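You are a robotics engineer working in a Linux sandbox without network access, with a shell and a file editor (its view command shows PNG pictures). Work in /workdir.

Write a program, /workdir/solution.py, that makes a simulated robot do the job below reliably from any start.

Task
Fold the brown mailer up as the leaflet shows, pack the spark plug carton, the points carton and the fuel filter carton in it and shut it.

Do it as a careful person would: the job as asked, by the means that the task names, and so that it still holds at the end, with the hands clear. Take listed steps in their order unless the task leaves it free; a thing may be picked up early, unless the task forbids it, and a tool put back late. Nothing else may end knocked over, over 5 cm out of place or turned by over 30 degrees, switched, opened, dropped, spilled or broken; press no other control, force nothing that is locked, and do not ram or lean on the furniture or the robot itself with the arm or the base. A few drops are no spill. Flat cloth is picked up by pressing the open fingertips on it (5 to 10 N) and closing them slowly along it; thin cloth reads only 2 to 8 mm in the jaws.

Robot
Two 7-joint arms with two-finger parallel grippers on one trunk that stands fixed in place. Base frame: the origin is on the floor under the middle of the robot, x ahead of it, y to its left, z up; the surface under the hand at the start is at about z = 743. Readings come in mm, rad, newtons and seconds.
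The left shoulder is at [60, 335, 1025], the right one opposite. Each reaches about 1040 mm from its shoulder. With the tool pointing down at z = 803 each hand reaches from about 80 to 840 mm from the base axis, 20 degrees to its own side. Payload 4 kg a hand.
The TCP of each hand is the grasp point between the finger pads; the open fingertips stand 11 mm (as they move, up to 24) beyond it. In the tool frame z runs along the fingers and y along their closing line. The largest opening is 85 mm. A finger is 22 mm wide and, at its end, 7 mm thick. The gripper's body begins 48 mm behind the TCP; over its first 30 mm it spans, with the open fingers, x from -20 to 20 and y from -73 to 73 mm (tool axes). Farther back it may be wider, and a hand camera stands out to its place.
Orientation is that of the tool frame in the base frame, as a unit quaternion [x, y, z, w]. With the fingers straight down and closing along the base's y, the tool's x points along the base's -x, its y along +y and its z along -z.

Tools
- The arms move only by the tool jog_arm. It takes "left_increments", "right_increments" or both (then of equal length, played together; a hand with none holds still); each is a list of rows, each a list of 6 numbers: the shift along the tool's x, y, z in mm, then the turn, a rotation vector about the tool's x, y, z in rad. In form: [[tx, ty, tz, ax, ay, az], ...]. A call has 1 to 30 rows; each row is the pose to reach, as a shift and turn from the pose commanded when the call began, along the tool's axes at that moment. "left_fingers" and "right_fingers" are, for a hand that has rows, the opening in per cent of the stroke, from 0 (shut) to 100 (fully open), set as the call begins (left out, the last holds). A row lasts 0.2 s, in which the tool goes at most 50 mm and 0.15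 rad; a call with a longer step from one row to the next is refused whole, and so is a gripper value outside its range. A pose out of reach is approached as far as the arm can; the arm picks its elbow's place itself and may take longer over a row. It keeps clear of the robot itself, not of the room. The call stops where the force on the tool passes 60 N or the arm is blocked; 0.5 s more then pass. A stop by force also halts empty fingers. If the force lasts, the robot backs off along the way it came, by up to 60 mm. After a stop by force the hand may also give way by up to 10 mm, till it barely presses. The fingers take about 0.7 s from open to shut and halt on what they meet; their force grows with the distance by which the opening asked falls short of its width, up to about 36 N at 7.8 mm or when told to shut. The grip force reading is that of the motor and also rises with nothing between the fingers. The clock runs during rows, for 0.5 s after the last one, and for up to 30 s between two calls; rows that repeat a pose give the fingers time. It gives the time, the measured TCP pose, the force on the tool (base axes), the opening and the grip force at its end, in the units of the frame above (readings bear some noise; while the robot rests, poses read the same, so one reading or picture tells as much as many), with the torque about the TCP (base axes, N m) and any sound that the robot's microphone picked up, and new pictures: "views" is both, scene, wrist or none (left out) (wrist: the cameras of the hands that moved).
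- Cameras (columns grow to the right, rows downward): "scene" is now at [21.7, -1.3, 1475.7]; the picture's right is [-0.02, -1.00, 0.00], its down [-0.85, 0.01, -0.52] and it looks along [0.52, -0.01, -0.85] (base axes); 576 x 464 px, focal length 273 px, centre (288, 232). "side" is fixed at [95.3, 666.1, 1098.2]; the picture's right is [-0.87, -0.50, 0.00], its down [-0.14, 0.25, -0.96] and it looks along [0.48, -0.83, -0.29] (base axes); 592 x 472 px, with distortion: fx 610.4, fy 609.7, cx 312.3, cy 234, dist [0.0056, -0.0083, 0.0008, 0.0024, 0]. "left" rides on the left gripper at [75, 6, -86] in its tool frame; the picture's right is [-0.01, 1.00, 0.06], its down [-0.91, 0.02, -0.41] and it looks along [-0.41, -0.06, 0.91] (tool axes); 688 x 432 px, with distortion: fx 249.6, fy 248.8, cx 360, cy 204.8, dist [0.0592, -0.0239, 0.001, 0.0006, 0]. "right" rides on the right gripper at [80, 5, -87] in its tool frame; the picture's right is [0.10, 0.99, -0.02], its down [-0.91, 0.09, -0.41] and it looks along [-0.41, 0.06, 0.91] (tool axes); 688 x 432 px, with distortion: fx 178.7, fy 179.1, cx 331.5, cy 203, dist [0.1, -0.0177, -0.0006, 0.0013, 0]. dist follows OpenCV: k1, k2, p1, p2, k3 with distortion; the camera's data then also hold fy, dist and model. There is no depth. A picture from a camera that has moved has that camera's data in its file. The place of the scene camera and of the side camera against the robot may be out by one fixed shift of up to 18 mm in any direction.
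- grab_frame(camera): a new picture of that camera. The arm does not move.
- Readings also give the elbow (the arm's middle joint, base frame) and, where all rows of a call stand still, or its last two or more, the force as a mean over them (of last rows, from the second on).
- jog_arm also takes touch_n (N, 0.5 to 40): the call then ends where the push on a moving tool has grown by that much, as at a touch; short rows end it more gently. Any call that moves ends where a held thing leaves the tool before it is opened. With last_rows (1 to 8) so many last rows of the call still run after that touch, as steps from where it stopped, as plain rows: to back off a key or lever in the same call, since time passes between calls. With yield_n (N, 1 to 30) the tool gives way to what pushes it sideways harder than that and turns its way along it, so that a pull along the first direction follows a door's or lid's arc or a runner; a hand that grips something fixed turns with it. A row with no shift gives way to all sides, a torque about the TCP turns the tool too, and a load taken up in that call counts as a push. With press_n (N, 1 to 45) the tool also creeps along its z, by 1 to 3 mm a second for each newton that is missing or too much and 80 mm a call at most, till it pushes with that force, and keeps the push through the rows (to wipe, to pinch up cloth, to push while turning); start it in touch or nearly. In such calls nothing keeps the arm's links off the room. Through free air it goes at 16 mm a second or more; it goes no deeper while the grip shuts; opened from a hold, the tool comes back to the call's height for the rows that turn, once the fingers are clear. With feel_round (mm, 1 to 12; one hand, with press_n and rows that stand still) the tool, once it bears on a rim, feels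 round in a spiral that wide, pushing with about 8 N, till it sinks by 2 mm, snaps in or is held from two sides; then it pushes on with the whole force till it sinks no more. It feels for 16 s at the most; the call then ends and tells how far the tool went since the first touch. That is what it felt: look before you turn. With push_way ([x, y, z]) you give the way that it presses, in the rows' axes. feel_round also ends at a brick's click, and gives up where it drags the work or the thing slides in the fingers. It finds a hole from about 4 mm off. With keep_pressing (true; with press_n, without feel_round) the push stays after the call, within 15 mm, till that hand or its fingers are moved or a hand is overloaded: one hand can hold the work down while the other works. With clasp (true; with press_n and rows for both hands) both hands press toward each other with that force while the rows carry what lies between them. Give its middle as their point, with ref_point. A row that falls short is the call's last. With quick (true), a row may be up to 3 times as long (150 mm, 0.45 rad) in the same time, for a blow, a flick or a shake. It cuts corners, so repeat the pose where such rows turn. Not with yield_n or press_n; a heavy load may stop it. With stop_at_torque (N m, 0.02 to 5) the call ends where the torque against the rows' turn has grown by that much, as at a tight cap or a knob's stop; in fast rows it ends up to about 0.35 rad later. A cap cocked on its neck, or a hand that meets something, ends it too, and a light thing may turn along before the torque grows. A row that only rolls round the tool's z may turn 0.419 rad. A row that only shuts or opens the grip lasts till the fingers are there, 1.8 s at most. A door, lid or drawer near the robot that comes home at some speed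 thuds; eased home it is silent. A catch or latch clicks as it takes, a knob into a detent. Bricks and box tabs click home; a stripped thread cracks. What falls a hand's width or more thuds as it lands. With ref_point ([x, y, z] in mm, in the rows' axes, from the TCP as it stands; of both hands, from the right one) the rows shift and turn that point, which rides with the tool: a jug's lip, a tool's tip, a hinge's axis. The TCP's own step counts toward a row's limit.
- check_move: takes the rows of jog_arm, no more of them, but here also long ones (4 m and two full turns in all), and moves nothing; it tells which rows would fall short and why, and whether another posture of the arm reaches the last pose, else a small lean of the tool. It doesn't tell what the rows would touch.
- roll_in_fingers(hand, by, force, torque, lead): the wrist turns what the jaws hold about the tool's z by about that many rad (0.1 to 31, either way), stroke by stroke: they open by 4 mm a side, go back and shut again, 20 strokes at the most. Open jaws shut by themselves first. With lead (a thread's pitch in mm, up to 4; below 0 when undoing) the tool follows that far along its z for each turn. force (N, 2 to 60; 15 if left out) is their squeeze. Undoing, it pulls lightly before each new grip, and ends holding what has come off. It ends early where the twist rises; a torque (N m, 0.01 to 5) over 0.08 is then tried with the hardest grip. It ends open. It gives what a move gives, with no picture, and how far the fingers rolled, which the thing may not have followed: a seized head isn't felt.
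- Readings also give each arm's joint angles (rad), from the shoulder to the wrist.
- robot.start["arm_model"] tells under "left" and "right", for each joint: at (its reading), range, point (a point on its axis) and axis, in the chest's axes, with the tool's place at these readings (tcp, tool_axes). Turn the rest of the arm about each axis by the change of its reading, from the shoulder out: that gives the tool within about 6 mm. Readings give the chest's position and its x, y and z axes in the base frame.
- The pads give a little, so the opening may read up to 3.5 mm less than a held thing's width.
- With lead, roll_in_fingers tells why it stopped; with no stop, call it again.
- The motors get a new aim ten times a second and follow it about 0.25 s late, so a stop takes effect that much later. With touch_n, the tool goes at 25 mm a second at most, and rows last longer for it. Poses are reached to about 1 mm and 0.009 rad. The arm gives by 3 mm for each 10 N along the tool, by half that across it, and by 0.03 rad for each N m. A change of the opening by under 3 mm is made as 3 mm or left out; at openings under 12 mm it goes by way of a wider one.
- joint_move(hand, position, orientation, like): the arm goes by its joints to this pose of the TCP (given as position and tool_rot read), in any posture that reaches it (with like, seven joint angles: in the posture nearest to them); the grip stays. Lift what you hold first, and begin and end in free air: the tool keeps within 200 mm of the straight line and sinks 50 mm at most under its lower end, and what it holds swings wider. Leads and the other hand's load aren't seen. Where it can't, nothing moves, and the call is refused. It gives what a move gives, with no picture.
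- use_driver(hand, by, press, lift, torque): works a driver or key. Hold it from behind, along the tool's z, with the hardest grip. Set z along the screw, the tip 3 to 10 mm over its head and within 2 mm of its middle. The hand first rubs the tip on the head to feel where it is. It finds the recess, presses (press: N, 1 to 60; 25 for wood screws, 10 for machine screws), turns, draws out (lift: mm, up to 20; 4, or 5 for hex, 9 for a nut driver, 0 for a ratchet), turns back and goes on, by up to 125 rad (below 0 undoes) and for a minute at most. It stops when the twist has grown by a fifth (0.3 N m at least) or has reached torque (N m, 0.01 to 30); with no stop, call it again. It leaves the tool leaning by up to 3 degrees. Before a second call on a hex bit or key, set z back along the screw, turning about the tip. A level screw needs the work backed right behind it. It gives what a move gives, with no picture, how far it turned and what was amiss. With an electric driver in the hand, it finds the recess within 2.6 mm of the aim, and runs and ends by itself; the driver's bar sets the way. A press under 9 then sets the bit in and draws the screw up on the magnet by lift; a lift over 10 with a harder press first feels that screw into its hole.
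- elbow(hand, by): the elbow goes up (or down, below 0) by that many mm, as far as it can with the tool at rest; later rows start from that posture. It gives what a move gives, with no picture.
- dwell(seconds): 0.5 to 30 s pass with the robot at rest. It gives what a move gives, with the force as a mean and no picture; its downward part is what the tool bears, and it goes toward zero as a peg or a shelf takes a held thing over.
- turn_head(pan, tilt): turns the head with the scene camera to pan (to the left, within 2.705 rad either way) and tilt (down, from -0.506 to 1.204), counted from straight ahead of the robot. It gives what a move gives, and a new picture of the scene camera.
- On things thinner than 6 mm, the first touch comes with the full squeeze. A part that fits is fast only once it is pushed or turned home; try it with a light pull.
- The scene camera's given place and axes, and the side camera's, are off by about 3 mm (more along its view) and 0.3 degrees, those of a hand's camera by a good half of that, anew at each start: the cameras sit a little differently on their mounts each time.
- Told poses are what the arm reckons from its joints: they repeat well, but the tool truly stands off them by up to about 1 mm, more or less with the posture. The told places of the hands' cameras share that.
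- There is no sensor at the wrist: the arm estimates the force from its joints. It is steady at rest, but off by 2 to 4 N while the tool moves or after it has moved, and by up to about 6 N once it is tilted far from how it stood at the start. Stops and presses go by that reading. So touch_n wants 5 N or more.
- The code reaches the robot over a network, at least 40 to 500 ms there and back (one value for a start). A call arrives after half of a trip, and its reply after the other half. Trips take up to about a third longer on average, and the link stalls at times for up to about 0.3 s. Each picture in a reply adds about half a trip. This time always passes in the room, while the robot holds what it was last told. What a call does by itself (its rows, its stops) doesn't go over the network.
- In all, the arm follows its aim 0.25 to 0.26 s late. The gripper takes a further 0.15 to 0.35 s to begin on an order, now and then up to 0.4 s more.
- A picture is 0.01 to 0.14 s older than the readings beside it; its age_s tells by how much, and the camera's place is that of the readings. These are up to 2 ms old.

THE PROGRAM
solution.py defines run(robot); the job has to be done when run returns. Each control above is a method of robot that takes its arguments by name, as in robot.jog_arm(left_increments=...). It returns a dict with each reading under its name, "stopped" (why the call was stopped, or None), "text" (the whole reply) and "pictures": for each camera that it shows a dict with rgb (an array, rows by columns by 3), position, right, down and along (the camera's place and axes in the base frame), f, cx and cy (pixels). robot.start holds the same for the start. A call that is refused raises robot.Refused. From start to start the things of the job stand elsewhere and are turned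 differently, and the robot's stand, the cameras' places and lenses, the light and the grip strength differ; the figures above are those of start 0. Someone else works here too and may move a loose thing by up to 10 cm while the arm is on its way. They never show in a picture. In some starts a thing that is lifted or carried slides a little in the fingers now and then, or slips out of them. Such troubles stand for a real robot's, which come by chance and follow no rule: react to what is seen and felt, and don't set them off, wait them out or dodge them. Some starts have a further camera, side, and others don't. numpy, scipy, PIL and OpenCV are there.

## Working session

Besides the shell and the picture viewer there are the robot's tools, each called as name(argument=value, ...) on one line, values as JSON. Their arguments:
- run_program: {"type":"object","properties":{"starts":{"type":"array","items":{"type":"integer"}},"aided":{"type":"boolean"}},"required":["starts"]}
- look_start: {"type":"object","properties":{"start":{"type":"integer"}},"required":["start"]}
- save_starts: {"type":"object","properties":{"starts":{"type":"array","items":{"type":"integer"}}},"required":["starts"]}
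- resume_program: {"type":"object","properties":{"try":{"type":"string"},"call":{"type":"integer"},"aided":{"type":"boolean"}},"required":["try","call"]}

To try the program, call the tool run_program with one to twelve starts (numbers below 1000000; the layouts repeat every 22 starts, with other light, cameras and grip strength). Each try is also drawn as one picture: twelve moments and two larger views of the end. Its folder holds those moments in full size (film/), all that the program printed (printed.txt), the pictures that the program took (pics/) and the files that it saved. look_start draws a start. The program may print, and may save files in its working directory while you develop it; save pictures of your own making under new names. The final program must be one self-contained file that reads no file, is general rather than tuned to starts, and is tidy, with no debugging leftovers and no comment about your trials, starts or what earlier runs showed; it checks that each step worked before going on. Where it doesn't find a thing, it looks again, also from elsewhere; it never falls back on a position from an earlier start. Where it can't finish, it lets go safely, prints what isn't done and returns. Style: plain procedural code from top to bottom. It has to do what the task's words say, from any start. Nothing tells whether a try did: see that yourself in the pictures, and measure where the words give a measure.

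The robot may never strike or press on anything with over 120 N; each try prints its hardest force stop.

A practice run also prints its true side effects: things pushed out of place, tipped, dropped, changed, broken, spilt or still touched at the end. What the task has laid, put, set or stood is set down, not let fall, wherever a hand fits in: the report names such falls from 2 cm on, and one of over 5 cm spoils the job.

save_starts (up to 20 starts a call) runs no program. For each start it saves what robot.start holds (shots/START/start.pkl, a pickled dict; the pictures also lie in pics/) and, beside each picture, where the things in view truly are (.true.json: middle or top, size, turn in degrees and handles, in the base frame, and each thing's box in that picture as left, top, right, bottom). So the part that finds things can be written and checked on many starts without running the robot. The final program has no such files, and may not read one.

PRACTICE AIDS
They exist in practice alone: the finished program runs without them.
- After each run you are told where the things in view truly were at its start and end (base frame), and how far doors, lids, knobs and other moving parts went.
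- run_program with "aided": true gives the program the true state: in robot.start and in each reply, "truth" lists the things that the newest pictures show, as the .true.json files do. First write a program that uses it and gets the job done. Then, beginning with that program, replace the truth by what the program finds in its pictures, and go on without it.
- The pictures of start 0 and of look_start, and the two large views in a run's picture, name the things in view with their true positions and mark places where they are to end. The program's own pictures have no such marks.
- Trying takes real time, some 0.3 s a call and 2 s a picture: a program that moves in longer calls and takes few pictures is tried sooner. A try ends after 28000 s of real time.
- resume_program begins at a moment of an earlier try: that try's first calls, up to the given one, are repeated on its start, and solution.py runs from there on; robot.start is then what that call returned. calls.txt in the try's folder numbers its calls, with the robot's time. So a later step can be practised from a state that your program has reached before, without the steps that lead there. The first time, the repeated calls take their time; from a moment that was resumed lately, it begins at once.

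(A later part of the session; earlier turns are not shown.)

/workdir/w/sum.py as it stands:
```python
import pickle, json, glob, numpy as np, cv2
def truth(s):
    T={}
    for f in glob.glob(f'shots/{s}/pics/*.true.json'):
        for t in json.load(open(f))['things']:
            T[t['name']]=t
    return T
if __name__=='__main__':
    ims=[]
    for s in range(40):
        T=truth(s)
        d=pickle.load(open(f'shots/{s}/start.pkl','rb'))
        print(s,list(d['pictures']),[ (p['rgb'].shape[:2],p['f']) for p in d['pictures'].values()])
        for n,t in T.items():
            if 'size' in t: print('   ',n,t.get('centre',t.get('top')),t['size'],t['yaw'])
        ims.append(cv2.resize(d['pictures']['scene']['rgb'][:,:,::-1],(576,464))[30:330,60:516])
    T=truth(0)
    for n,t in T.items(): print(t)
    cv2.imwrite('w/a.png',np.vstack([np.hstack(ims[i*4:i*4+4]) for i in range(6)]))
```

View /workdir/runs/003_start0/film.png

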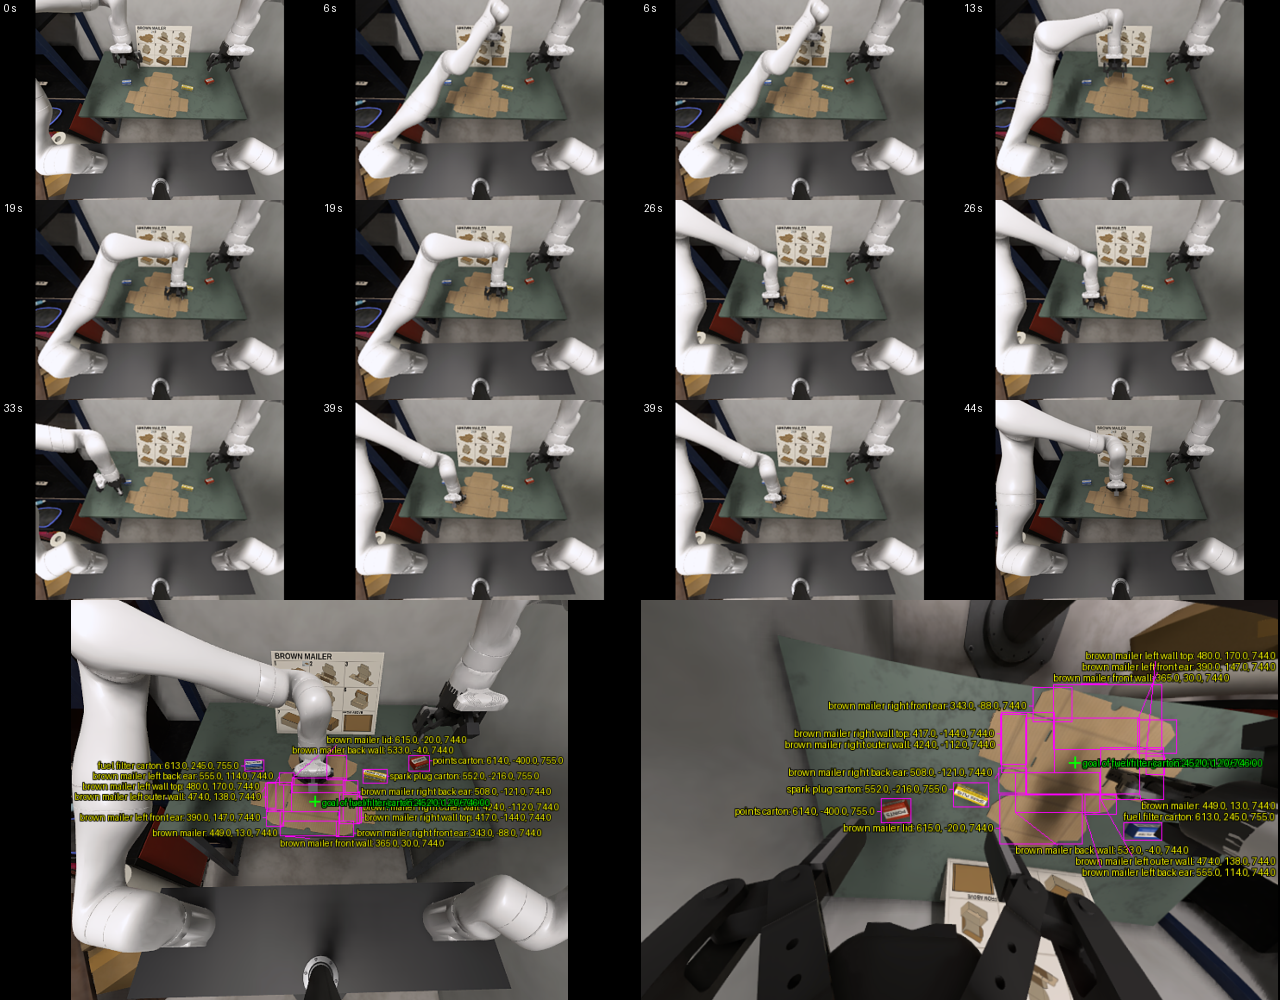

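```bash
cd /workdir && cat > w/m.py <<'E'
import sys, cv2, numpy as np
# usage: m.py out cols scale rot files...
out,cols,sc,rot=sys.argv[1],int(sys.argv[2]),float(sys.argv[3]),int(sys.argv[4])
ims=[]
for f in sys.argv[5:]:
    im=cv2.imread(f)
    if rot: im=im[::-1,::-1]
    im=cv2.resize(im,None,fx=sc,fy=sc,interpolation=cv2.INTER_CUBIC if sc>1 else cv2.INTER_AREA)
    cv2.putText(im,f.split('/')[-1][:-4],(3,14),0,0.5,(0,255,255),1)
    ims.append(im)
H=max(i.shape[0] for i in ims);W=max(i.shape[1] for i in ims)
ims=[cv2.copyMakeBorder(i,0,H-i.shape[0],0,W-i.shape[1],0) for i in ims]
while len(ims)%cols: ims.append(ims[0]*0)
cv2.imwrite(out,np.vstack([np.hstack(ims[i:i+cols]) for i in range(0,len(ims),cols)]))
E
cd runs/003_start0/pics; python3 /workdir/w/m.py /workdir/w/a.png 2 1.4 1 004_left.png 007_left.png 009_left.png 011_left.png
```

```text
(no output)
```

View /workdir/w/a.png

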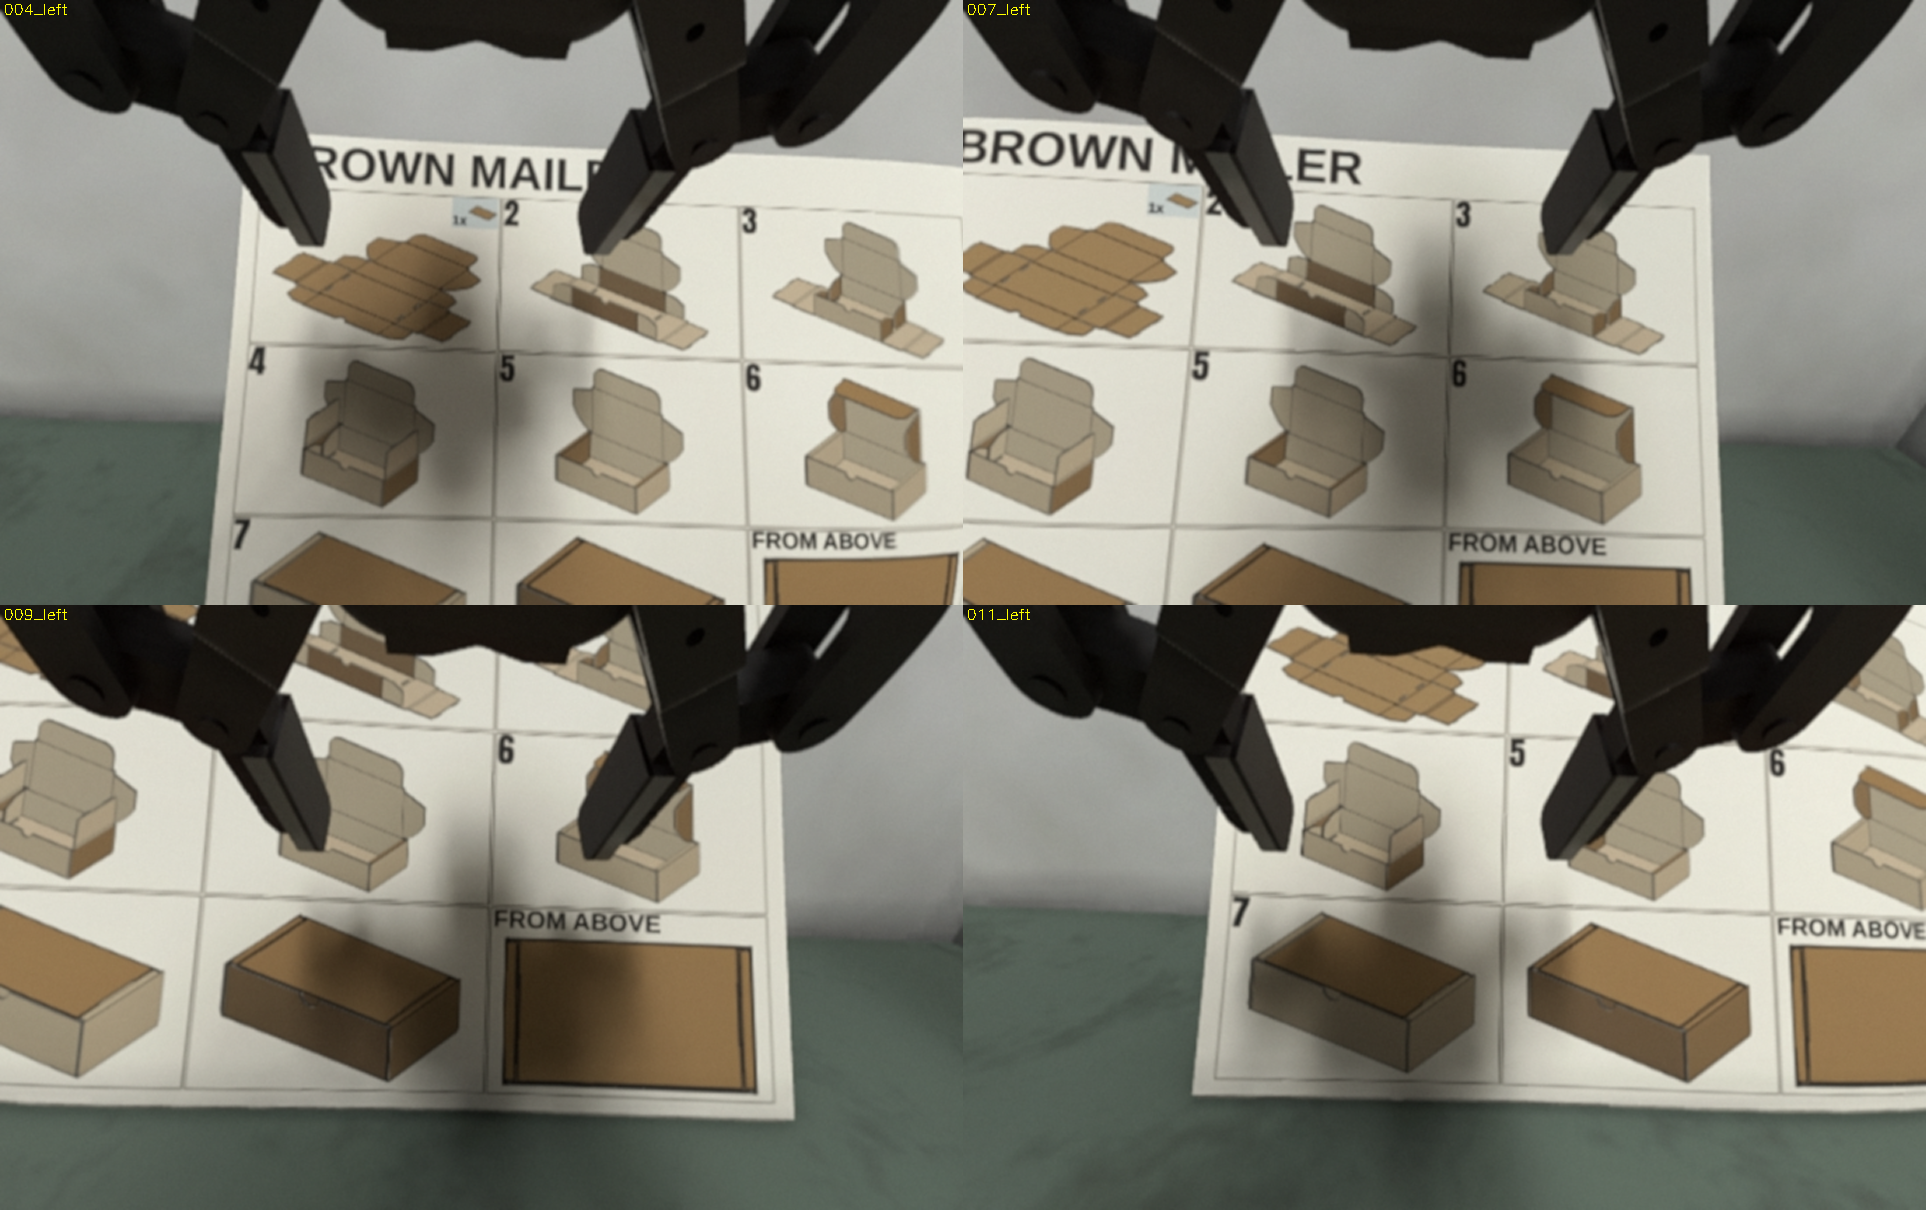

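```bash
cd /workdir && cat > w/cam.py <<'E'
import numpy as np, cv2
def project(pic, P):
    P=np.asarray(P,float); d=P-np.array(pic['position'])
    z=d@np.array(pic['along']); x=d@np.array(pic['right'])/z; y=d@np.array(pic['down'])/z
    k=pic.get('dist')
    ok=(z>1)
    if k is not None:
        r2=x*x+y*y; g=1+k[0]*r2+k[1]*r2*r2+k[4]*r2**3
        ok&=(1+3*k[0]*r2+5*k[1]*r2*r2)>0.05
        x,y=x*g+2*k[2]*x*y+k[3]*(r2+2*x*x), y*g+k[2]*(r2+2*y*y)+2*k[3]*x*y
    uv=np.stack([pic['f']*x+pic['cx'],pic.get('fy',pic['f'])*y+pic['cy']],-1)
    uv[~ok]=-1e4
    return uv
def rectify(pic,c,yaw,z,xr,yr,s):
    a=np.radians(yaw); ex=np.array([np.cos(a),np.sin(a),0]); ey=np.array([-np.sin(a),np.cos(a),0])
    X,Y=np.meshgrid(np.arange(xr[0],xr[1],1/s),np.arange(yr[1],yr[0],-1/s))
    P=np.array([c[0],c[1],z])+X[...,None]*ex+Y[...,None]*ey
    uv=project(pic,P).astype(np.float32)
    return cv2.remap(np.ascontiguousarray(pic['rgb'][:,:,::-1]),uv[...,0],uv[...,1],cv2.INTER_CUBIC)
E
cat > w/g.py <<'E'
import sys; sys.path.insert(0,'w')
from sum import truth
import numpy as np, collections
A=collections.defaultdict(list)
for s in range(40):
    T=truth(s); m=T['brown mailer']; a=np.radians(m['yaw']); R=np.array([[np.cos(a),np.sin(a),0],[-np.sin(a),np.cos(a),0],[0,0,1]])
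    for n,t in T.items():
        if 'pivot' in t:
            A[n].append(np.r_[R@(np.array(t['centre'])-m['centre']),R@(np.array(t['pivot'])-m['centre']),R@t['axis'],R@(np.array(t.get('handles',[m['centre']])[0])-m['centre']),t['now']])
for n,v in A.items(): print(n[13:],len(v),np.round(np.mean(v,0),1).tolist(),np.max(np.abs(v),0)[-1])
E
python3 w/g.py; cat > w/r.py <<'E'
import sys; sys.path.insert(0,'w')
from cam import *
import pickle
P=pickle.load(open('runs/003_start0/P.pkl','rb'))
s=3
im=rectify(P[5],(449,13),-101.3,746,(-240,240),(-130,300),s)
for x in range(-240,240,20):
    cv2.line(im,((x+240)*s,0),((x+240)*s,im.shape[0]),(255,255,0) if x%100==0 else (120,120,120),1); cv2.putText(im,str(x),((x+240)*s,12),0,0.4,(0,255,255))
for y in range(-120,300,20):
    cv2.line(im,(0,(300-y)*s),(im.shape[1],(300-y)*s),(255,255,0) if y%100==0 else (120,120,120),1); cv2.putText(im,str(y),(0,(300-y)*s),0,0.4,(0,255,255))
cv2.imwrite('w/a.png',im)
E
python3 w/r.py; cd runs/003_start0/pics; python3 /workdir/w/m.py /workdir/w/b.png 3 0.9 0 016_left.png 019_left.png 021_left.png 026_left.png 029_left.png 028_side.png 031_side.png 034_side.png 036_side.png
```

```text
left wall top 30 [-160.1, -0.4, 0.0, -156.5, -0.3, 0.0, -0.0, 1.0, 0.0, 0.0, 0.0, 0.0, 0.0] 0.0
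left outer wall 31 [-127.7, -0.2, 0.0, -98.5, -0.1, 0.0, -0.0, 1.0, 0.0, 0.0, 0.0, 0.0, 0.0] 0.0
left back ear 25 [-120.1, 84.0, 0.0, -95.1, 86.1, 0.0, 0.0, 1.0, 0.0, -139.6, 80.2, 0.0, 0.0] 0.0
left inner wall 28 [-191.8, -0.4, 0.0, -163.3, -0.2, 0.0, -0.0, 1.0, 0.0, -212.7, -0.2, 0.0, 0.0] 0.0
left front ear 27 [-119.9, -84.5, 0.0, -94.9, -86.4, 0.0, -0.0, 1.0, 0.0, -139.3, -80.6, 0.0, 0.0] 0.0
left lid wing 22 [-108.1, 170.4, 0.0, -87.0, 167.8, 0.0, 0.0, 1.0, 0.0, -128.0, 182.1, 0.0, 0.0] 0.0
back wall 27 [-0.4, 85.6, 0.0, -0.1, 56.4, 0.0, 1.0, -0.0, 0.0, 0.0, 0.0, 0.0, 0.0] 0.0
right inner wall 35 [191.5, -0.2, 0.0, 162.9, -0.2, 0.0, -0.0, -1.0, 0.0, 212.2, -0.2, 0.0, 0.0] 0.0
lid 24 [-0.3, 169.4, 0.0, -0.2, 114.4, 0.0, 1.0, -0.0, 0.0, 0.0, 0.0, 0.0, 0.0] 0.0
front wall 20 [-0.0, -85.4, 0.0, -0.2, -56.6, 0.0, -1.0, 0.0, 0.0, 0.0, 0.0, 0.0, 0.0] 0.0
right wall top 37 [159.7, -0.2, 0.0, 156.2, -0.1, 0.0, -0.0, -1.0, 0.0, 0.0, 0.0, 0.0, 0.0] 0.0
right back ear 31 [119.7, 84.0, 0.0, 94.7, 86.2, 0.0, 0.0, -1.0, 0.0, 139.2, 80.2, 0.0, 0.0] 0.0
right lid wing 27 [108.0, 170.2, 0.0, 86.6, 167.6, 0.0, 0.0, -1.0, 0.0, 127.7, 181.9, 0.0, 0.0] 0.0
right outer wall 33 [127.4, 0.0, 0.0, 98.1, -0.1, 0.0, 0.0, -1.0, 0.0, 0.0, 0.0, 0.0, 0.0] 0.0
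right front ear 27 [119.6, -84.1, 0.0, 94.8, -86.3, 0.0, -0.0, -1.0, 0.0, 139.2, -80.3, 0.0, 0.0] 0.0
tuck flap 16 [-0.4, 249.5, 0.0, -0.3, 224.0, 0.0, 1.0, 0.0, 0.0, -0.4, 267.1, 0.0, 0.0] 0.0
```

View /workdir/w/a.png

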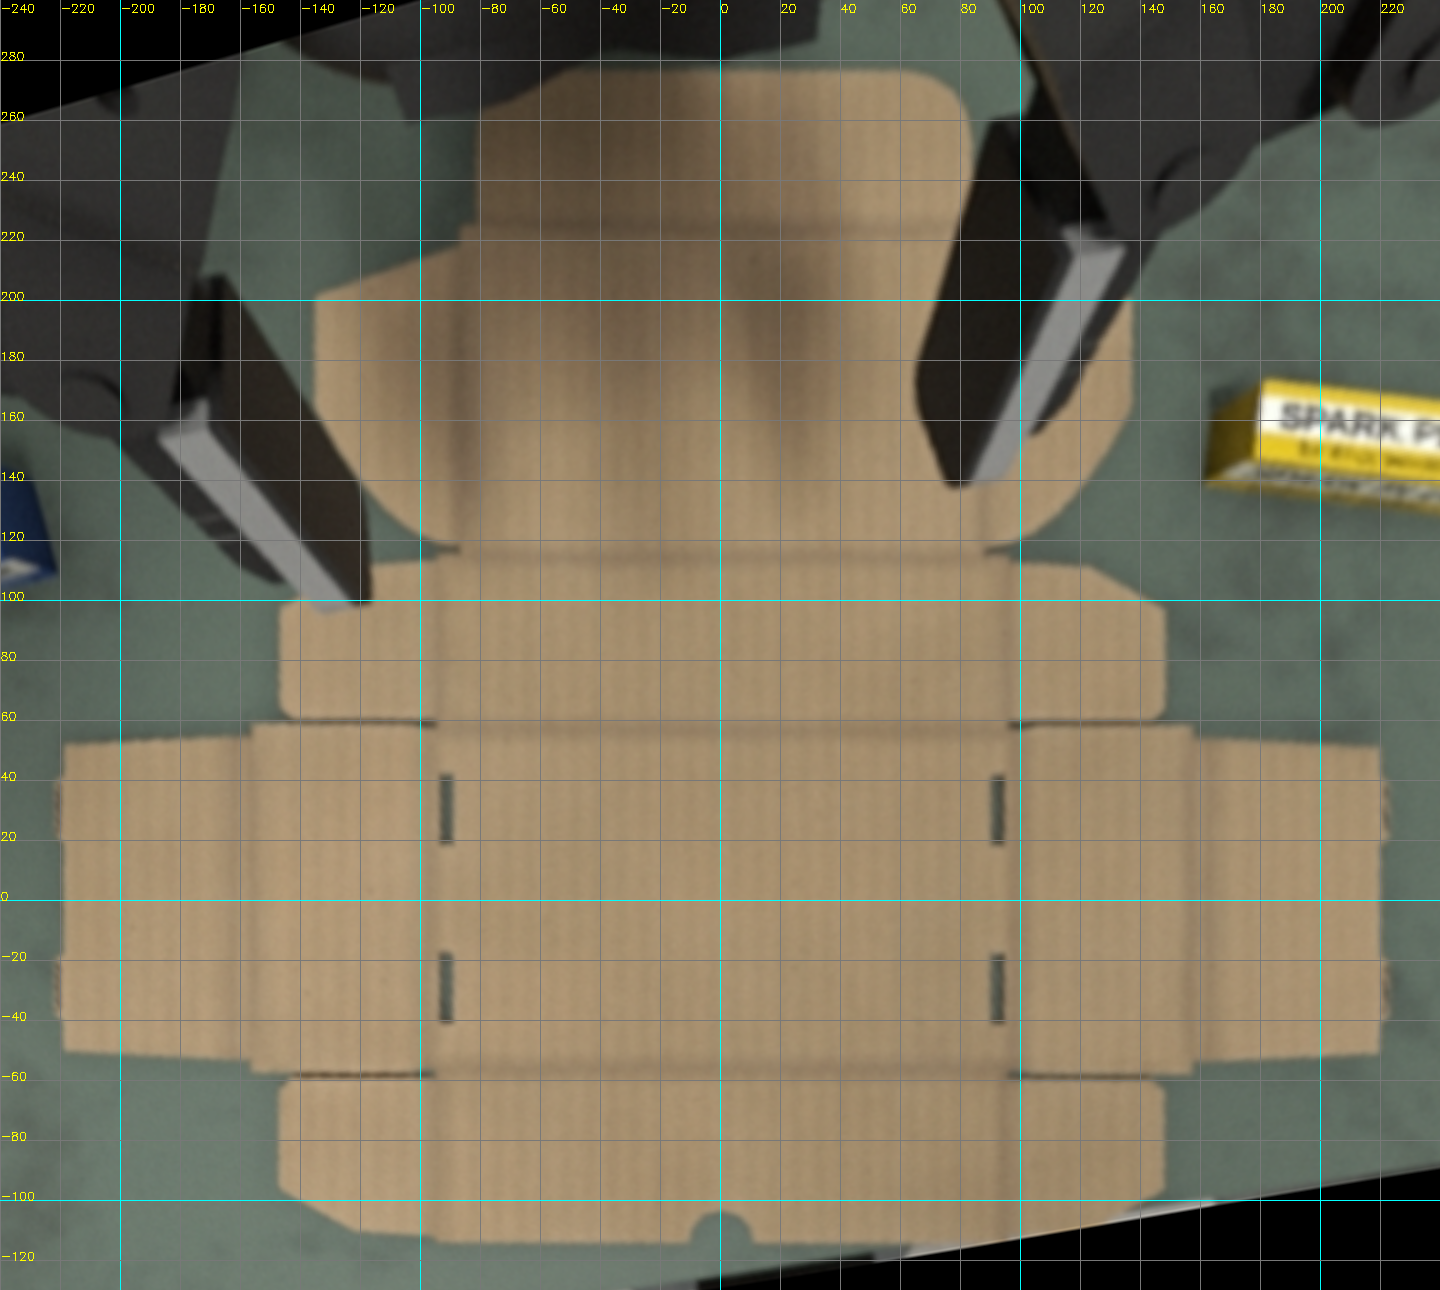

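View /workdir/w/b.png

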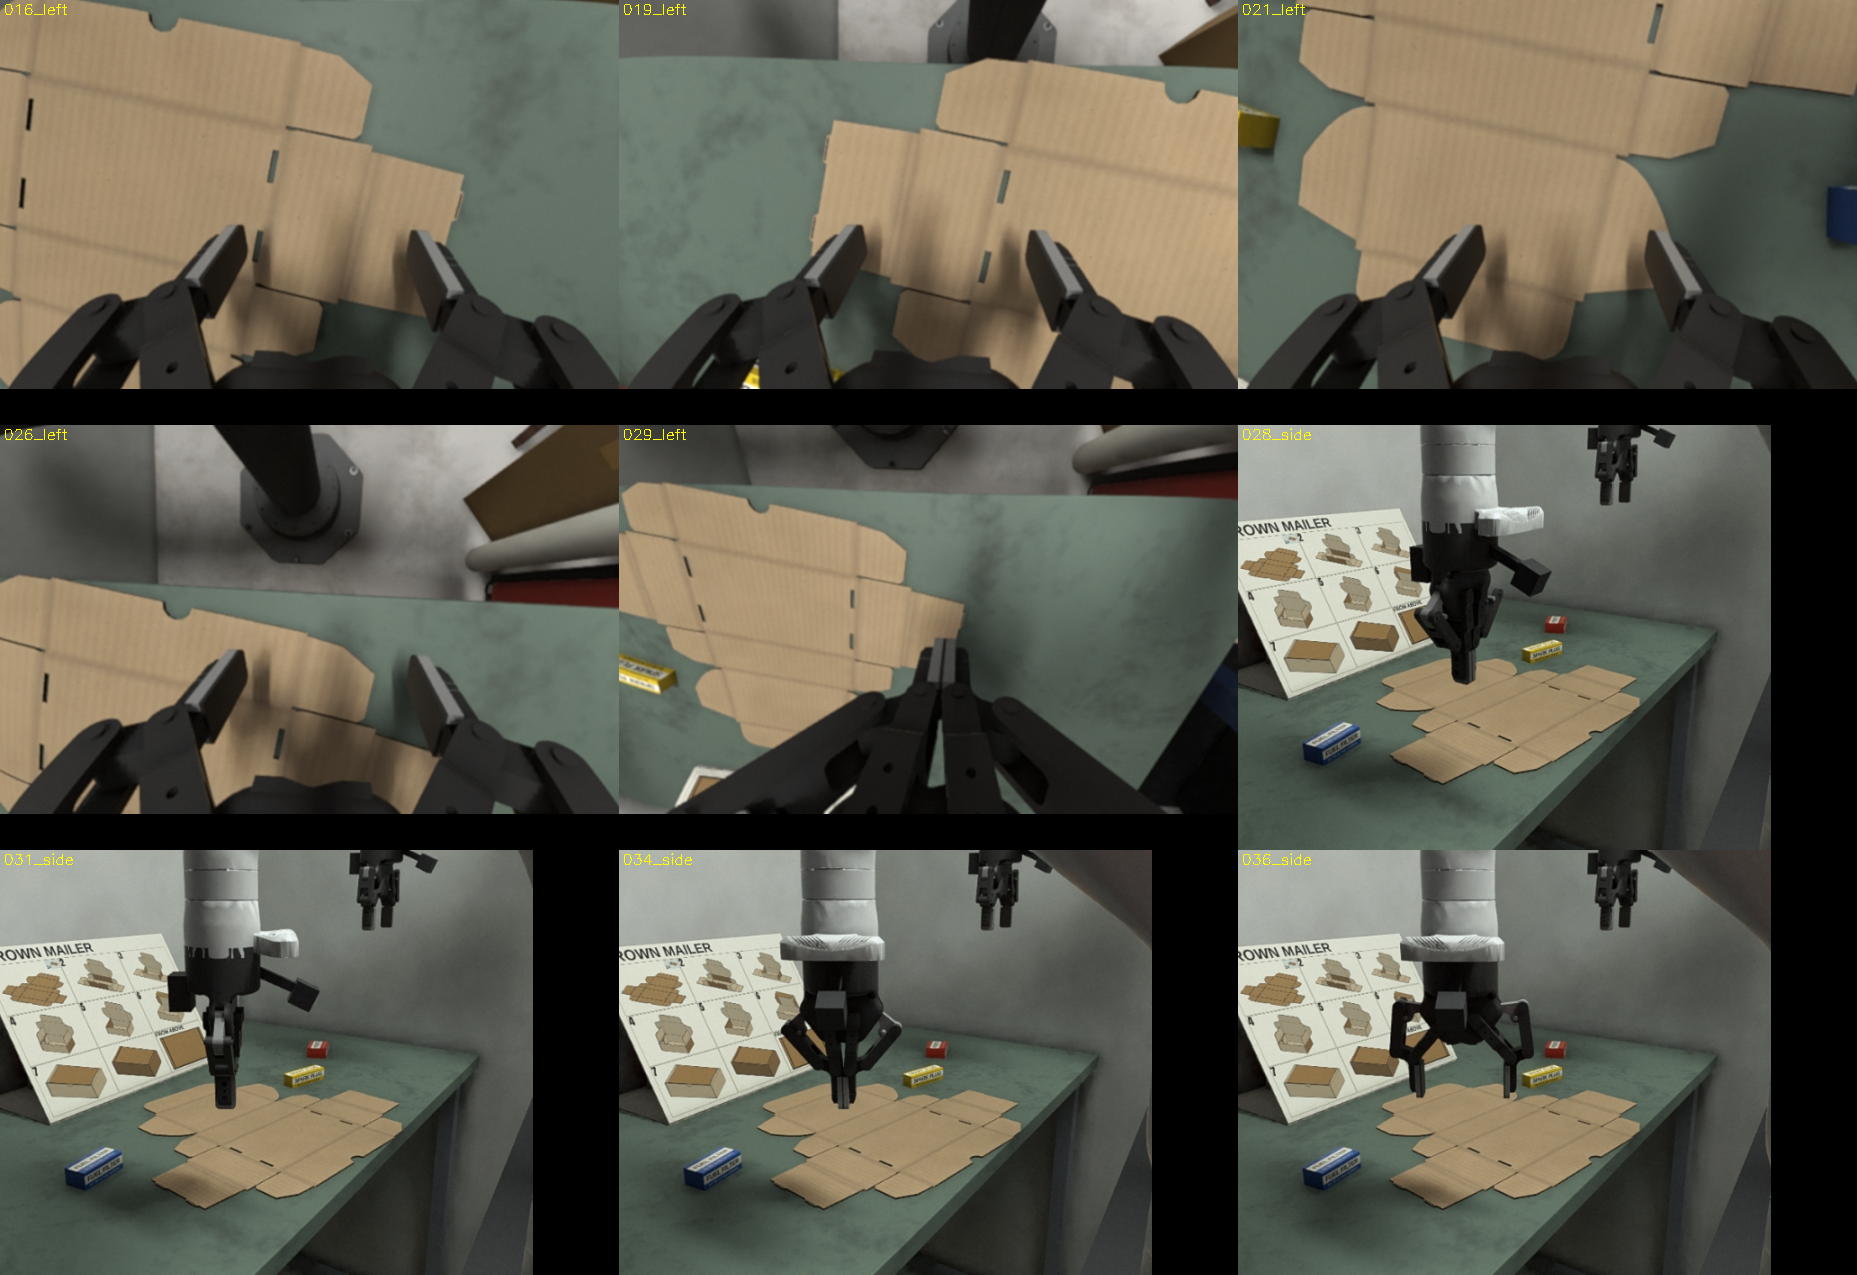

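```bash
cd /workdir && pip list 2>/dev/null | head -40; which gcc g++
cat > w/lib1.py <<'E'
import numpy as np, cv2, pickle
from scipy.spatial.transform import Rotation as Rot
HANDS = ('left', 'right')
TIP = 24.0
S = {}
LOG = open('log.txt', 'w')
def log(*a):
    print(*a, file=LOG, flush=True)
def pose(p, R):
    T = np.eye(4); T[:3, :3] = R; T[:3, 3] = p
    return T
def rot(ax, deg):
    return Rot.from_euler(ax, deg, degrees=True).as_matrix()
def measured(h):
    r = S['last']
    return pose(r[h + '_position'], Rot.from_quat(r[h + '_tool_rot']).as_matrix())
def init(robot):
    S['robot'] = robot; S['last'] = robot.start; S['n'] = 0
    for h in HANDS: S[h] = measured(h)
def setbox(x, y, z, yaw):
    S['box'] = pose((x, y, z), rot('z', yaw))
BD = np.array([[0, -1, 0], [-1, 0, 0], [0, 0, -1.0]])
def B(x, y, z, lx=0, ly=0, spin=0, tip=TIP):
    """tip at x,y,z in box frame; the hand leans by lx toward +X, ly toward +Y; spin CCW from above"""
    R = rot('x', -ly) @ rot('y', lx) @ rot('z', spin) @ BD
    return S['box'] @ pose(np.array([x, y, z]) - tip * R[:, 2], R)
def tipof(h, tip=TIP):
    T = np.linalg.inv(S['box']) @ measured(h)
    return T[:3, 3] + tip * T[:3, 2]
def force(h):
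    return S['box'][:3, :3].T @ np.array(S['last'].get(h + '_mean force', S['last'][h + '_force']))
def delta(A, Bb):
    D = np.linalg.inv(A) @ Bb
    return np.r_[D[:3, 3], Rot.from_matrix(D[:3, :3]).as_rotvec()]
def part(A, d):
    return A @ pose(d[:3], Rot.from_rotvec(d[3:]).as_matrix())
def note(r, hs, tag=''):
    S['last'] = r; S['n'] += 1
    extra = [l for l in r['text'].split('\n') if not l.startswith(('t:', 'left_', 'right_', 'chest', 'head', 'left joints', 'right joints'))]
    log(S['n'], tag, 't', r['t'], *[f"{h[0]} tip {np.round(tipof(h), 1).tolist()} F {np.round(force(h), 1).tolist()} g {r[h+'_finger_gap']} e {np.round(np.linalg.norm(delta(S[h], measured(h))[:3]),1)}" for h in hs], ' | '.join(extra)[:300])
def move(left=None, right=None, step=40, turn=0.14, lf=None, rf=None, **kw):
    ways = {h: (w if isinstance(w, list) else [w]) for h, w in zip(HANDS, (left, right)) if w is not None}
    rows = {h: [] for h in ways}; at = {h: S[h] for h in ways}
    for k in range(max(map(len, ways.values()))):
        d = {h: delta(at[h], w[min(k, len(w) - 1)]) for h, w in ways.items()}
        n = int(max(max(np.linalg.norm(v[:3]) / step, np.linalg.norm(v[3:]) / turn) for v in d.values())) + 1
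        for h in ways:
            rows[h] += [part(at[h], d[h] * (i + 1) / n) for i in range(n)]
            at[h] = rows[h][-1]
    N = len(next(iter(rows.values())))
    for i in range(0, N, 30):
        a = dict(kw)
        for h in ways:
            a[h + '_increments'] = [delta(S[h], T).tolist() for T in rows[h][i:i + 30]]
        if lf is not None: a['left_fingers'] = lf
        if rf is not None: a['right_fingers'] = rf
        r = S['robot'].jog_arm(**a); S['last'] = r
        for h in ways: S[h] = rows[h][i:i + 30][-1]
        note(r, HANDS)
        for h in ways:
            if r['stopped'] or 'press_n' in kw or np.linalg.norm(delta(S[h], measured(h))[:3]) > 15: S[h] = measured(h)
        if r['stopped']: break
    return r
def dwell(s):
    note(S['robot'].dwell(seconds=s), HANDS, 'dwell')
SH = {'left ': 'L', 'right ': 'R', 'brown mailer ': '', ' wall': '', 'wall ': ''}
def short(n):
    for a, b in SH.items(): n = n.replace(a, b)
    return n
def snap(*cams):
    T = {}
    for c in cams:
        r = S['robot'].grab_frame(camera=c); S['n'] += 1
        T.update({t['name']: t for t in r.get('truth', [])})
    if not cams: T = {t['name']: t for t in S['last'].get('truth', [])}
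    m = T.get('brown mailer')
    log('   ', S['n'], cams, m and (m['centre'], m['yaw'], m['tilt']), ' '.join(f"{short(n)}={t['now']:.0f}" for n, t in sorted(T.items()) if 'now' in t))
    S['T'] = T
    return T
E
cat w/lib1.py > solution.py; cat >> solution.py <<'E'
def run(robot):
    init(robot); setbox(449,13,743,-101.3)
    move(B(-45,-122,60,-25,0,90),B(20,15,60,30,0,90),lf=0,rf=0)
    move(B(-45,-122,15,-25,0,90),B(20,15,15,30,0,90))
    move(right=B(20,15,-5,30,0,90),touch_n=6,step=3)
    z=tipof('right')[2]
    move(right=B(20,15,z-4,30,0,90))
    move(left=B(-45,-124,-5,-25,0,90),touch_n=6,step=3)
    z=tipof('left')[2]
    snap('side')
    move(left=B(-45,-124,z+0.3,-25,0,90))
    move(left=B(-45,-119.5,z+0.3,-25,0,90),step=2); snap()
    def arc(a,r=56): return B(-45,-56.5-7-r*np.cos(np.radians(a)),z+0.3+r*np.sin(np.radians(a)),-25,0,90)
    move(left=[arc(a) for a in range(5,41,5)],step=6); snap(); snap('side')
    move(left=[B(-45,-90,45,-25,0,90),B(-45,-65,45,-25,0,90)],step=6); snap('side')
    move(left=B(-45,-125,45,-25,0,90),step=15); snap('side')
    dwell(5); snap('side'); dwell(20); snap('side')
    for y in (-50,-40,-30):
        move(left=[B(-45,-100,45,-25,-30,90),B(-45,y,40,-25,-30,90)],step=10); snap('side')
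        move(left=B(-45,-125,45,-25,-30,90),step=15); snap('side')
        dwell(10); snap('side')
E
```

```text
which: no gcc in (/usr/local/sbin:/usr/local/bin:/usr/sbin:/usr/bin:/sbin:/bin)
which: no g++ in (/usr/local/sbin:/usr/local/bin:/usr/sbin:/usr/bin:/sbin:/bin)
```

run_program(starts=[0], aided=true)

```text
start 0: the program ran to its end; ended at 85 s after 36 calls; force stops 0; side effects: spares box is still touched; picture: runs/004_start0/film.png
truly, at the start (base frame, mm): brown mailer middle [449.0, 13.0, 744.0], turned -101.0 degrees; spark plug carton middle [552.0, -216.0, 755.0], turned -108.0 degrees; brown mailer inside top [452.0, 12.0, 746.0], turned -101.0 degrees; points carton middle [614.0, -400.0, 755.0], turned -70.0 degrees; fuel filter carton middle [613.0, 245.0, 755.0], turned -86.0 degrees; brown mailer left wall top middle [480.0, 170.0, 744.0], turned to 0.0 degrees (shut 90.0, open 0.0); brown mailer left outer wall middle [474.0, 138.0, 744.0], turned to -0.0 degrees (shut 90.0, open 0.0); brown mailer left back ear middle [555.0, 114.0, 744.0], turned to 0.0 degrees (shut 90.0, open 0.0); brown mailer left inner wall middle [486.0, 201.0, 744.0], turned to 0.0 degrees (shut 90.0, open 0.0); brown mailer left front ear middle [390.0, 147.0, 744.0], turned to -0.0 degrees (shut 90.0, open 0.0); brown mailer left lid wing middle [637.0, 86.0, 744.0], turned to 0.0 degrees (shut 90.0, open 0.0); brown mailer back wall middle [533.0, -4.0, 744.0], turned to -0.0 degrees (shut 90.0, open 0.0); brown mailer right inner wall middle [411.0, -175.0, 744.0], turned to 0.0 degrees (shut 90.0, open 0.0); brown mailer lid middle [615.0, -20.0, 744.0], turned to -0.0 degrees (shut 90.0, open 0.0); brown mailer front wall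 middle [365.0, 30.0, 744.0], turned to 0.0 degrees (shut 90.0, open 0.0); brown mailer right wall top middle [417.0, -144.0, 744.0], turned to 0.0 degrees (shut 90.0, open 0.0)
truly, at the end (base frame, mm): brown mailer middle [450.0, 13.0, 744.0], turned -102.0 degrees; spark plug carton middle [552.0, -216.0, 755.0], turned -108.0 degrees; brown mailer inside top [454.0, 12.0, 746.0], turned -102.0 degrees; points carton middle [614.0, -400.0, 755.0], turned -70.0 degrees; fuel filter carton middle [613.0, 245.0, 755.0], turned -86.0 degrees; brown mailer back wall middle [534.0, -4.0, 744.0], turned to -0.0 degrees (shut 90.0, open 0.0); brown mailer front wall middle [366.0, 30.0, 744.0], turned to 0.1 degrees (shut 90.0, open 0.0); brown mailer left front ear middle [391.0, 147.0, 744.0], turned to -0.0 degrees (shut 90.0, open 0.0); brown mailer right outer wall middle [424.0, -112.0, 744.0], turned to -0.0 degrees (shut 90.0, open 0.0); brown mailer right back ear middle [508.0, -121.0, 744.0], turned to 0.0 degrees (shut 90.0, open 0.0); brown mailer right wall top middle [418.0, -144.0, 744.0], turned to -0.0 degrees (shut 90.0, open 0.0); brown mailer right front ear middle [343.0, -88.0, 744.0], turned to -0.0 degrees (shut 90.0, open 0.0); brown mailer left outer wall middle [475.0, 138.0, 744.0], turned to -0.0 degrees (shut 90.0, open 0.0); brown mailer lid middle [616.0, -21.0, 744.0], turned to 0.0 degrees (shut 90.0, open 0.0); brown mailer right inner wall middle [412.0, -175.0, 744.0], turned to 0.0 degrees (shut 90.0, open 0.0); brown mailer left wall top middle [482.0, 169.0, 744.0], turned to -0.0 degrees (shut 90.0, open 0.0)
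truly, parts that move: brown mailer left wall top turns from 90 (shut) to 0 (open) degrees: 0 at the start, 0 to 0 on the way, -0 at the end; brown mailer left outer wall turns from 90 (shut) to 0 (open) degrees: -0 at the start, -0 to -0 on the way, -0 at the end; brown mailer left back ear turns from 90 (shut) to 0 (open) degrees: 0 at the start, 0 to 0 on the way, 0 at the end; brown mailer left inner wall turns from 90 (shut) to 0 (open) degrees: 0 at the start, 0 to 0 on the way, 0 at the end; brown mailer left front ear turns from 90 (shut) to 0 (open) degrees: -0 at the start, -0 to -0 on the way, -0 at the end; brown mailer left lid wing turns from 90 (shut) to 0 (open) degrees: 0 at the start, 0 to 0 on the way, 0 at the end; brown mailer back wall turns from 90 (shut) to 0 (open) degrees: -0 at the start, -0 to -0 on the way, -0 at the end; brown mailer right inner wall turns from 90 (shut) to 0 (open) degrees: 0 at the start, 0 to 0 on the way, 0 at the end
```

```bash
cd /workdir; d=$(ls -d runs/* | tail -1); cat $d/log.txt; python3 w/m.py w/a.png 4 0.75 0 $(ls $d/pics/*side.png | sed -n '2,5p;8,9p;14,15p')
```

```text
1  t 3.7 l tip [-45.2, -122.4, 59.7] F [-2.3, 2.3, -1.3] g 0.0 e 0.5 r tip [19.3, 15.3, 60.0] F [1.4, 0.4, 0.2] g 0.0 e 0.6 
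2  t 4.7 l tip [-45.3, -122.9, 14.0] F [-2.4, 1.8, 0.4] g 0.0 e 1.3 r tip [19.3, 14.7, 15.4] F [1.0, -0.1, 0.9] g 0.0 e 0.7 
3  t 6.3 l tip [-45.3, -122.5, 14.9] F [-2.0, 1.5, 0.3] g 0.0 e 0.6 r tip [20.0, 15.5, 8.1] F [1.9, 1.3, 2.4] g 0.0 e 13.1 stopped in row 5 (right hand): the force on the tool changed by as much as was asked; the commanded pose now lies on the row's line, as far along as the tool got
4  t 7.2 l tip [-45.3, -122.7, 14.9] F [-2.0, 1.5, 0.3] g 0.0 e 0.8 r tip [19.7, 15.6, 7.9] F [3.9, 1.0, 8.5] g 0.0 e 3.8 
5  t 8.9 l tip [-45.2, -123.9, 4.5] F [-1.6, 1.4, 1.4] g 0.0 e 9.6 r tip [19.8, 15.5, 8.2] F [1.4, 1.0, 1.8] g 0.0 e 4.1 stopped in row 6 (left hand): the force on the tool changed by as much as was asked; the commanded pose now lies on the row's line, as far along as the tool got
    6 ('side',) ([449.0, 13.0, 744.0], -101.0, 0) back=-0 front=0 Lfront ear=0 Louter=0 Ltop=-0 lid=0 Rback ear=0 Rfront ear=0 Rinner=-0 Router=0 Rtop=-0
7  t 9.9 l tip [-45.1, -123.7, 4.5] F [-1.4, 1.4, 1.1] g 0.0 e 0.4 r tip [19.8, 15.5, 8.1] F [1.0, 0.9, 1.6] g 0.0 e 4.0 
8  t 11.2 l tip [-44.9, -119.5, 4.5] F [-0.5, -0.8, -1.4] g 0.0 e 0.3 r tip [20.0, 15.8, 8.2] F [1.1, 1.3, 1.5] g 0.0 e 4.2 
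    8 () ([450.0, 13.0, 744.0], -101.0, 0) back=-0 front=0 Lfront ear=0 Louter=0 Ltop=-0 lid=0 Rback ear=0 Rfront ear=0 Rinner=-0 Router=0 Rtop=-0
9  t 13.4 l tip [-45.3, -106.1, 40.7] F [-0.5, 0.2, -2.6] g 0.0 e 0.4 r tip [19.9, 15.5, 8.2] F [0.8, 1.1, 1.6] g 0.0 e 4.1 
    9 () ([450.0, 13.0, 744.0], -102.0, 0) back=-0 front=0 Lfront ear=0 Louter=0 Ltop=-0 lid=0 Rback ear=0 Rfront ear=0 Rinner=-0 Router=0 Rtop=-0
    10 ('side',) ([450.0, 13.0, 744.0], -102.0, 0) back=-0 front=0 Lfront ear=0 Louter=0 Ltop=-0 lid=0 Rback ear=0 Rfront ear=0 Rinner=-0 Router=0 Rtop=-0
11  t 15.9 l tip [-45.1, -64.7, 44.7] F [-1.6, -0.1, 0.9] g 0.0 e 0.4 r tip [19.9, 15.5, 8.2] F [0.6, 0.9, 1.3] g 0.0 e 4.1 
    12 ('side',) ([450.0, 13.0, 744.0], -102.0, 0) back=-0 front=0 Lfront ear=0 Louter=0 Ltop=-0 lid=0 Rback ear=0 Rfront ear=0 Rinner=-0 Router=0 Rtop=-0
13  t 17.5 l tip [-45.2, -124.9, 44.5] F [-1.9, 3.4, -1.6] g 0.0 e 0.5 r tip [19.9, 15.6, 8.0] F [0.9, 1.1, 1.6] g 0.0 e 4.0 
    14 ('side',) ([450.0, 13.0, 744.0], -102.0, 0) back=-0 front=0 Lback ear=0 Lfront ear=0 Louter=0 lid=0 Rback ear=0 Rfront ear=0 Rinner=-0 Router=0 Rtop=-0
15 dwell t 23.4 l tip [-45.2, -124.9, 44.5] F [-2.0, 3.8, -1.7] g 0.0 e 0.5 r tip [19.9, 15.5, 8.1] F [0.8, 0.9, 1.5] g 0.0 e 4.0 
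    16 ('side',) ([450.0, 13.0, 744.0], -102.0, 0) back=-0 front=0 Lback ear=0 Lfront ear=0 Louter=0 lid=0 Rback ear=0 Rfront ear=0 Rinner=-0 Router=0 Rtop=-0
17 dwell t 44.2 l tip [-45.2, -124.9, 44.5] F [-2.0, 3.7, -1.7] g 0.0 e 0.5 r tip [19.9, 15.5, 8.1] F [0.8, 0.9, 1.4] g 0.0 e 4.0 
    18 ('side',) ([450.0, 13.0, 744.0], -102.0, 0) back=-0 front=0 Lback ear=0 Lfront ear=0 Louter=-0 lid=0 Rback ear=0 Rfront ear=0 Rinner=0 Router=-0 Rtop=-0
19  t 46.3 l tip [-45.1, -106.1, 44.3] F [-0.4, 1.0, -0.7] g 0.0 e 53.4 r tip [19.9, 15.5, 8.2] F [0.8, 0.9, 1.4] g 0.0 e 4.1 left hand out of reach, approached as far as the arm can: row 4 (row 4: joint 4 at its end (1 is at the shoulder); short by 3.0 mm and 0.157 rad)
    20 ('side',) ([450.0, 13.0, 744.0], -102.0, 0) back=-0 front=0 Lfront ear=0 Louter=-0 Ltop=-0 lid=0 Rback ear=0 Rfront ear=0 Rinner=0 Router=-0 Rtop=-0
21  t 47.4 l tip [-45.0, -106.1, 44.3] F [-0.4, 0.9, -0.7] g 0.0 e 22.0 r tip [19.9, 15.5, 8.1] F [0.8, 1.0, 1.5] g 0.0 e 4.0 left hand out of reach, approached as far as the arm can: row 1 (row 1: joint 4 at its end (1 is at the shoulder); short by 11.0 mm and 0.07 rad)
    22 ('side',) ([450.0, 13.0, 744.0], -102.0, 0) back=-0 front=0 Lfront ear=0 Louter=-0 Ltop=-0 lid=0 Rback ear=0 Rfront ear=0 Rinner=0 Router=-0 Rtop=-0
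23 dwell t 58.2 l tip [-45.0, -106.1, 44.3] F [-0.4, 0.9, -0.6] g 0.0 e 0.0 r tip [19.9, 15.5, 8.1] F [0.8, 0.9, 1.4] g 0.0 e 4.0 
    24 ('side',) ([450.0, 13.0, 744.0], -102.0, 0) back=-0 front=0 Lfront ear=0 Louter=-0 Ltop=-0 lid=0 Rback ear=0 Rfront ear=0 Rinner=0 Router=-0 Rtop=-0
25  t 59.3 l tip [-45.3, -105.2, 44.4] F [-1.0, 0.5, 0.1] g 0.0 e 62.6 r tip [19.9, 15.5, 8.2] F [0.7, 0.9, 1.4] g 0.0 e 4.1 left hand out of reach, approached as far as the arm can: row 1 (row 1: joint 4 at its end (1 is at the shoulder); short by 1.0 mm and 0.07 rad)
    26 ('side',) ([450.0, 13.0, 744.0], -102.0, 0) back=-0 front=0 Lfront ear=0 Louter=-0 Ltop=-0 lid=0 Rback ear=0 Rfront ear=0 Rinner=0 Router=-0 Rtop=-0
27  t 60.7 l tip [-45.4, -105.7, 44.5] F [-0.3, -0.2, -0.7] g 0.0 e 22.2 r tip [19.9, 15.5, 8.2] F [0.9, 0.8, 1.4] g 0.0 e 4.1 left hand out of reach, approached as far as the arm can: row 1 (row 1: joint 4 at its end (1 is at the shoulder); short by 11.0 mm and 0.07 rad)
    28 ('side',) ([450.0, 13.0, 744.0], -102.0, 0) back=-0 front=0 Lfront ear=0 Louter=0 Ltop=-0 lid=0 Rback ear=0 Rfront ear=0 Rinner=0 Router=0 Rtop=-0
29 dwell t 71.6 l tip [-45.3, -105.7, 44.5] F [-0.3, -0.1, -0.7] g 0.0 e 0.1 r tip [19.9, 15.5, 8.1] F [0.8, 0.8, 1.4] g 0.0 e 4.0 
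    30 ('side',) ([450.0, 13.0, 744.0], -102.0, 0) back=-0 front=0 Lfront ear=0 Louter=-0 Ltop=-0 lid=0 Rback ear=0 Rfront ear=0 Rinner=0 Router=-0 Rtop=-0
31  t 72.6 l tip [-45.1, -105.7, 44.6] F [-1.5, 0.7, -0.7] g 0.0 e 73.0 r tip [19.9, 15.5, 8.2] F [0.8, 0.7, 1.3] g 0.0 e 4.1 left hand out of reach, approached as far as the arm can: row 1 (row 1: joint 4 at its end (1 is at the shoulder); short by 1.0 mm and 0.07 rad)
    32 ('side',) ([450.0, 13.0, 744.0], -102.0, 0) back=-0 front=0 Lfront ear=0 Louter=-0 Ltop=-0 lid=0 Rback ear=0 Rfront ear=0 Rinner=0 Router=-0 Rtop=-0
33  t 73.7 l tip [-45.3, -105.7, 44.6] F [-1.6, 0.7, -0.7] g 0.0 e 22.2 r tip [19.9, 15.5, 8.1] F [0.8, 0.8, 1.3] g 0.0 e 4.0 left hand out of reach, approached as far as the arm can: row 1 (row 1: joint 4 at its end (1 is at the shoulder); short by 11.0 mm and 0.07 rad)
    34 ('side',) ([450.0, 13.0, 744.0], -102.0, 0) back=-0 front=0 Lfront ear=0 Louter=-0 Ltop=-0 lid=0 Rback ear=0 Rfront ear=0 Rinner=0 Router=-0 Rtop=-0
35 dwell t 84.5 l tip [-45.3, -105.7, 44.6] F [-1.6, 0.7, -0.8] g 0.0 e 0.0 r tip [19.9, 15.5, 8.1] F [0.8, 0.8, 1.4] g 0.0 e 4.0 
    36 ('side',) ([450.0, 13.0, 744.0], -102.0, 0) back=-0 front=0 Lfront ear=-0 Louter=-0 Ltop=-0 lid=0 Rback ear=0 Rfront ear=-0 Rinner=0 Router=-0 Rtop=-0
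```

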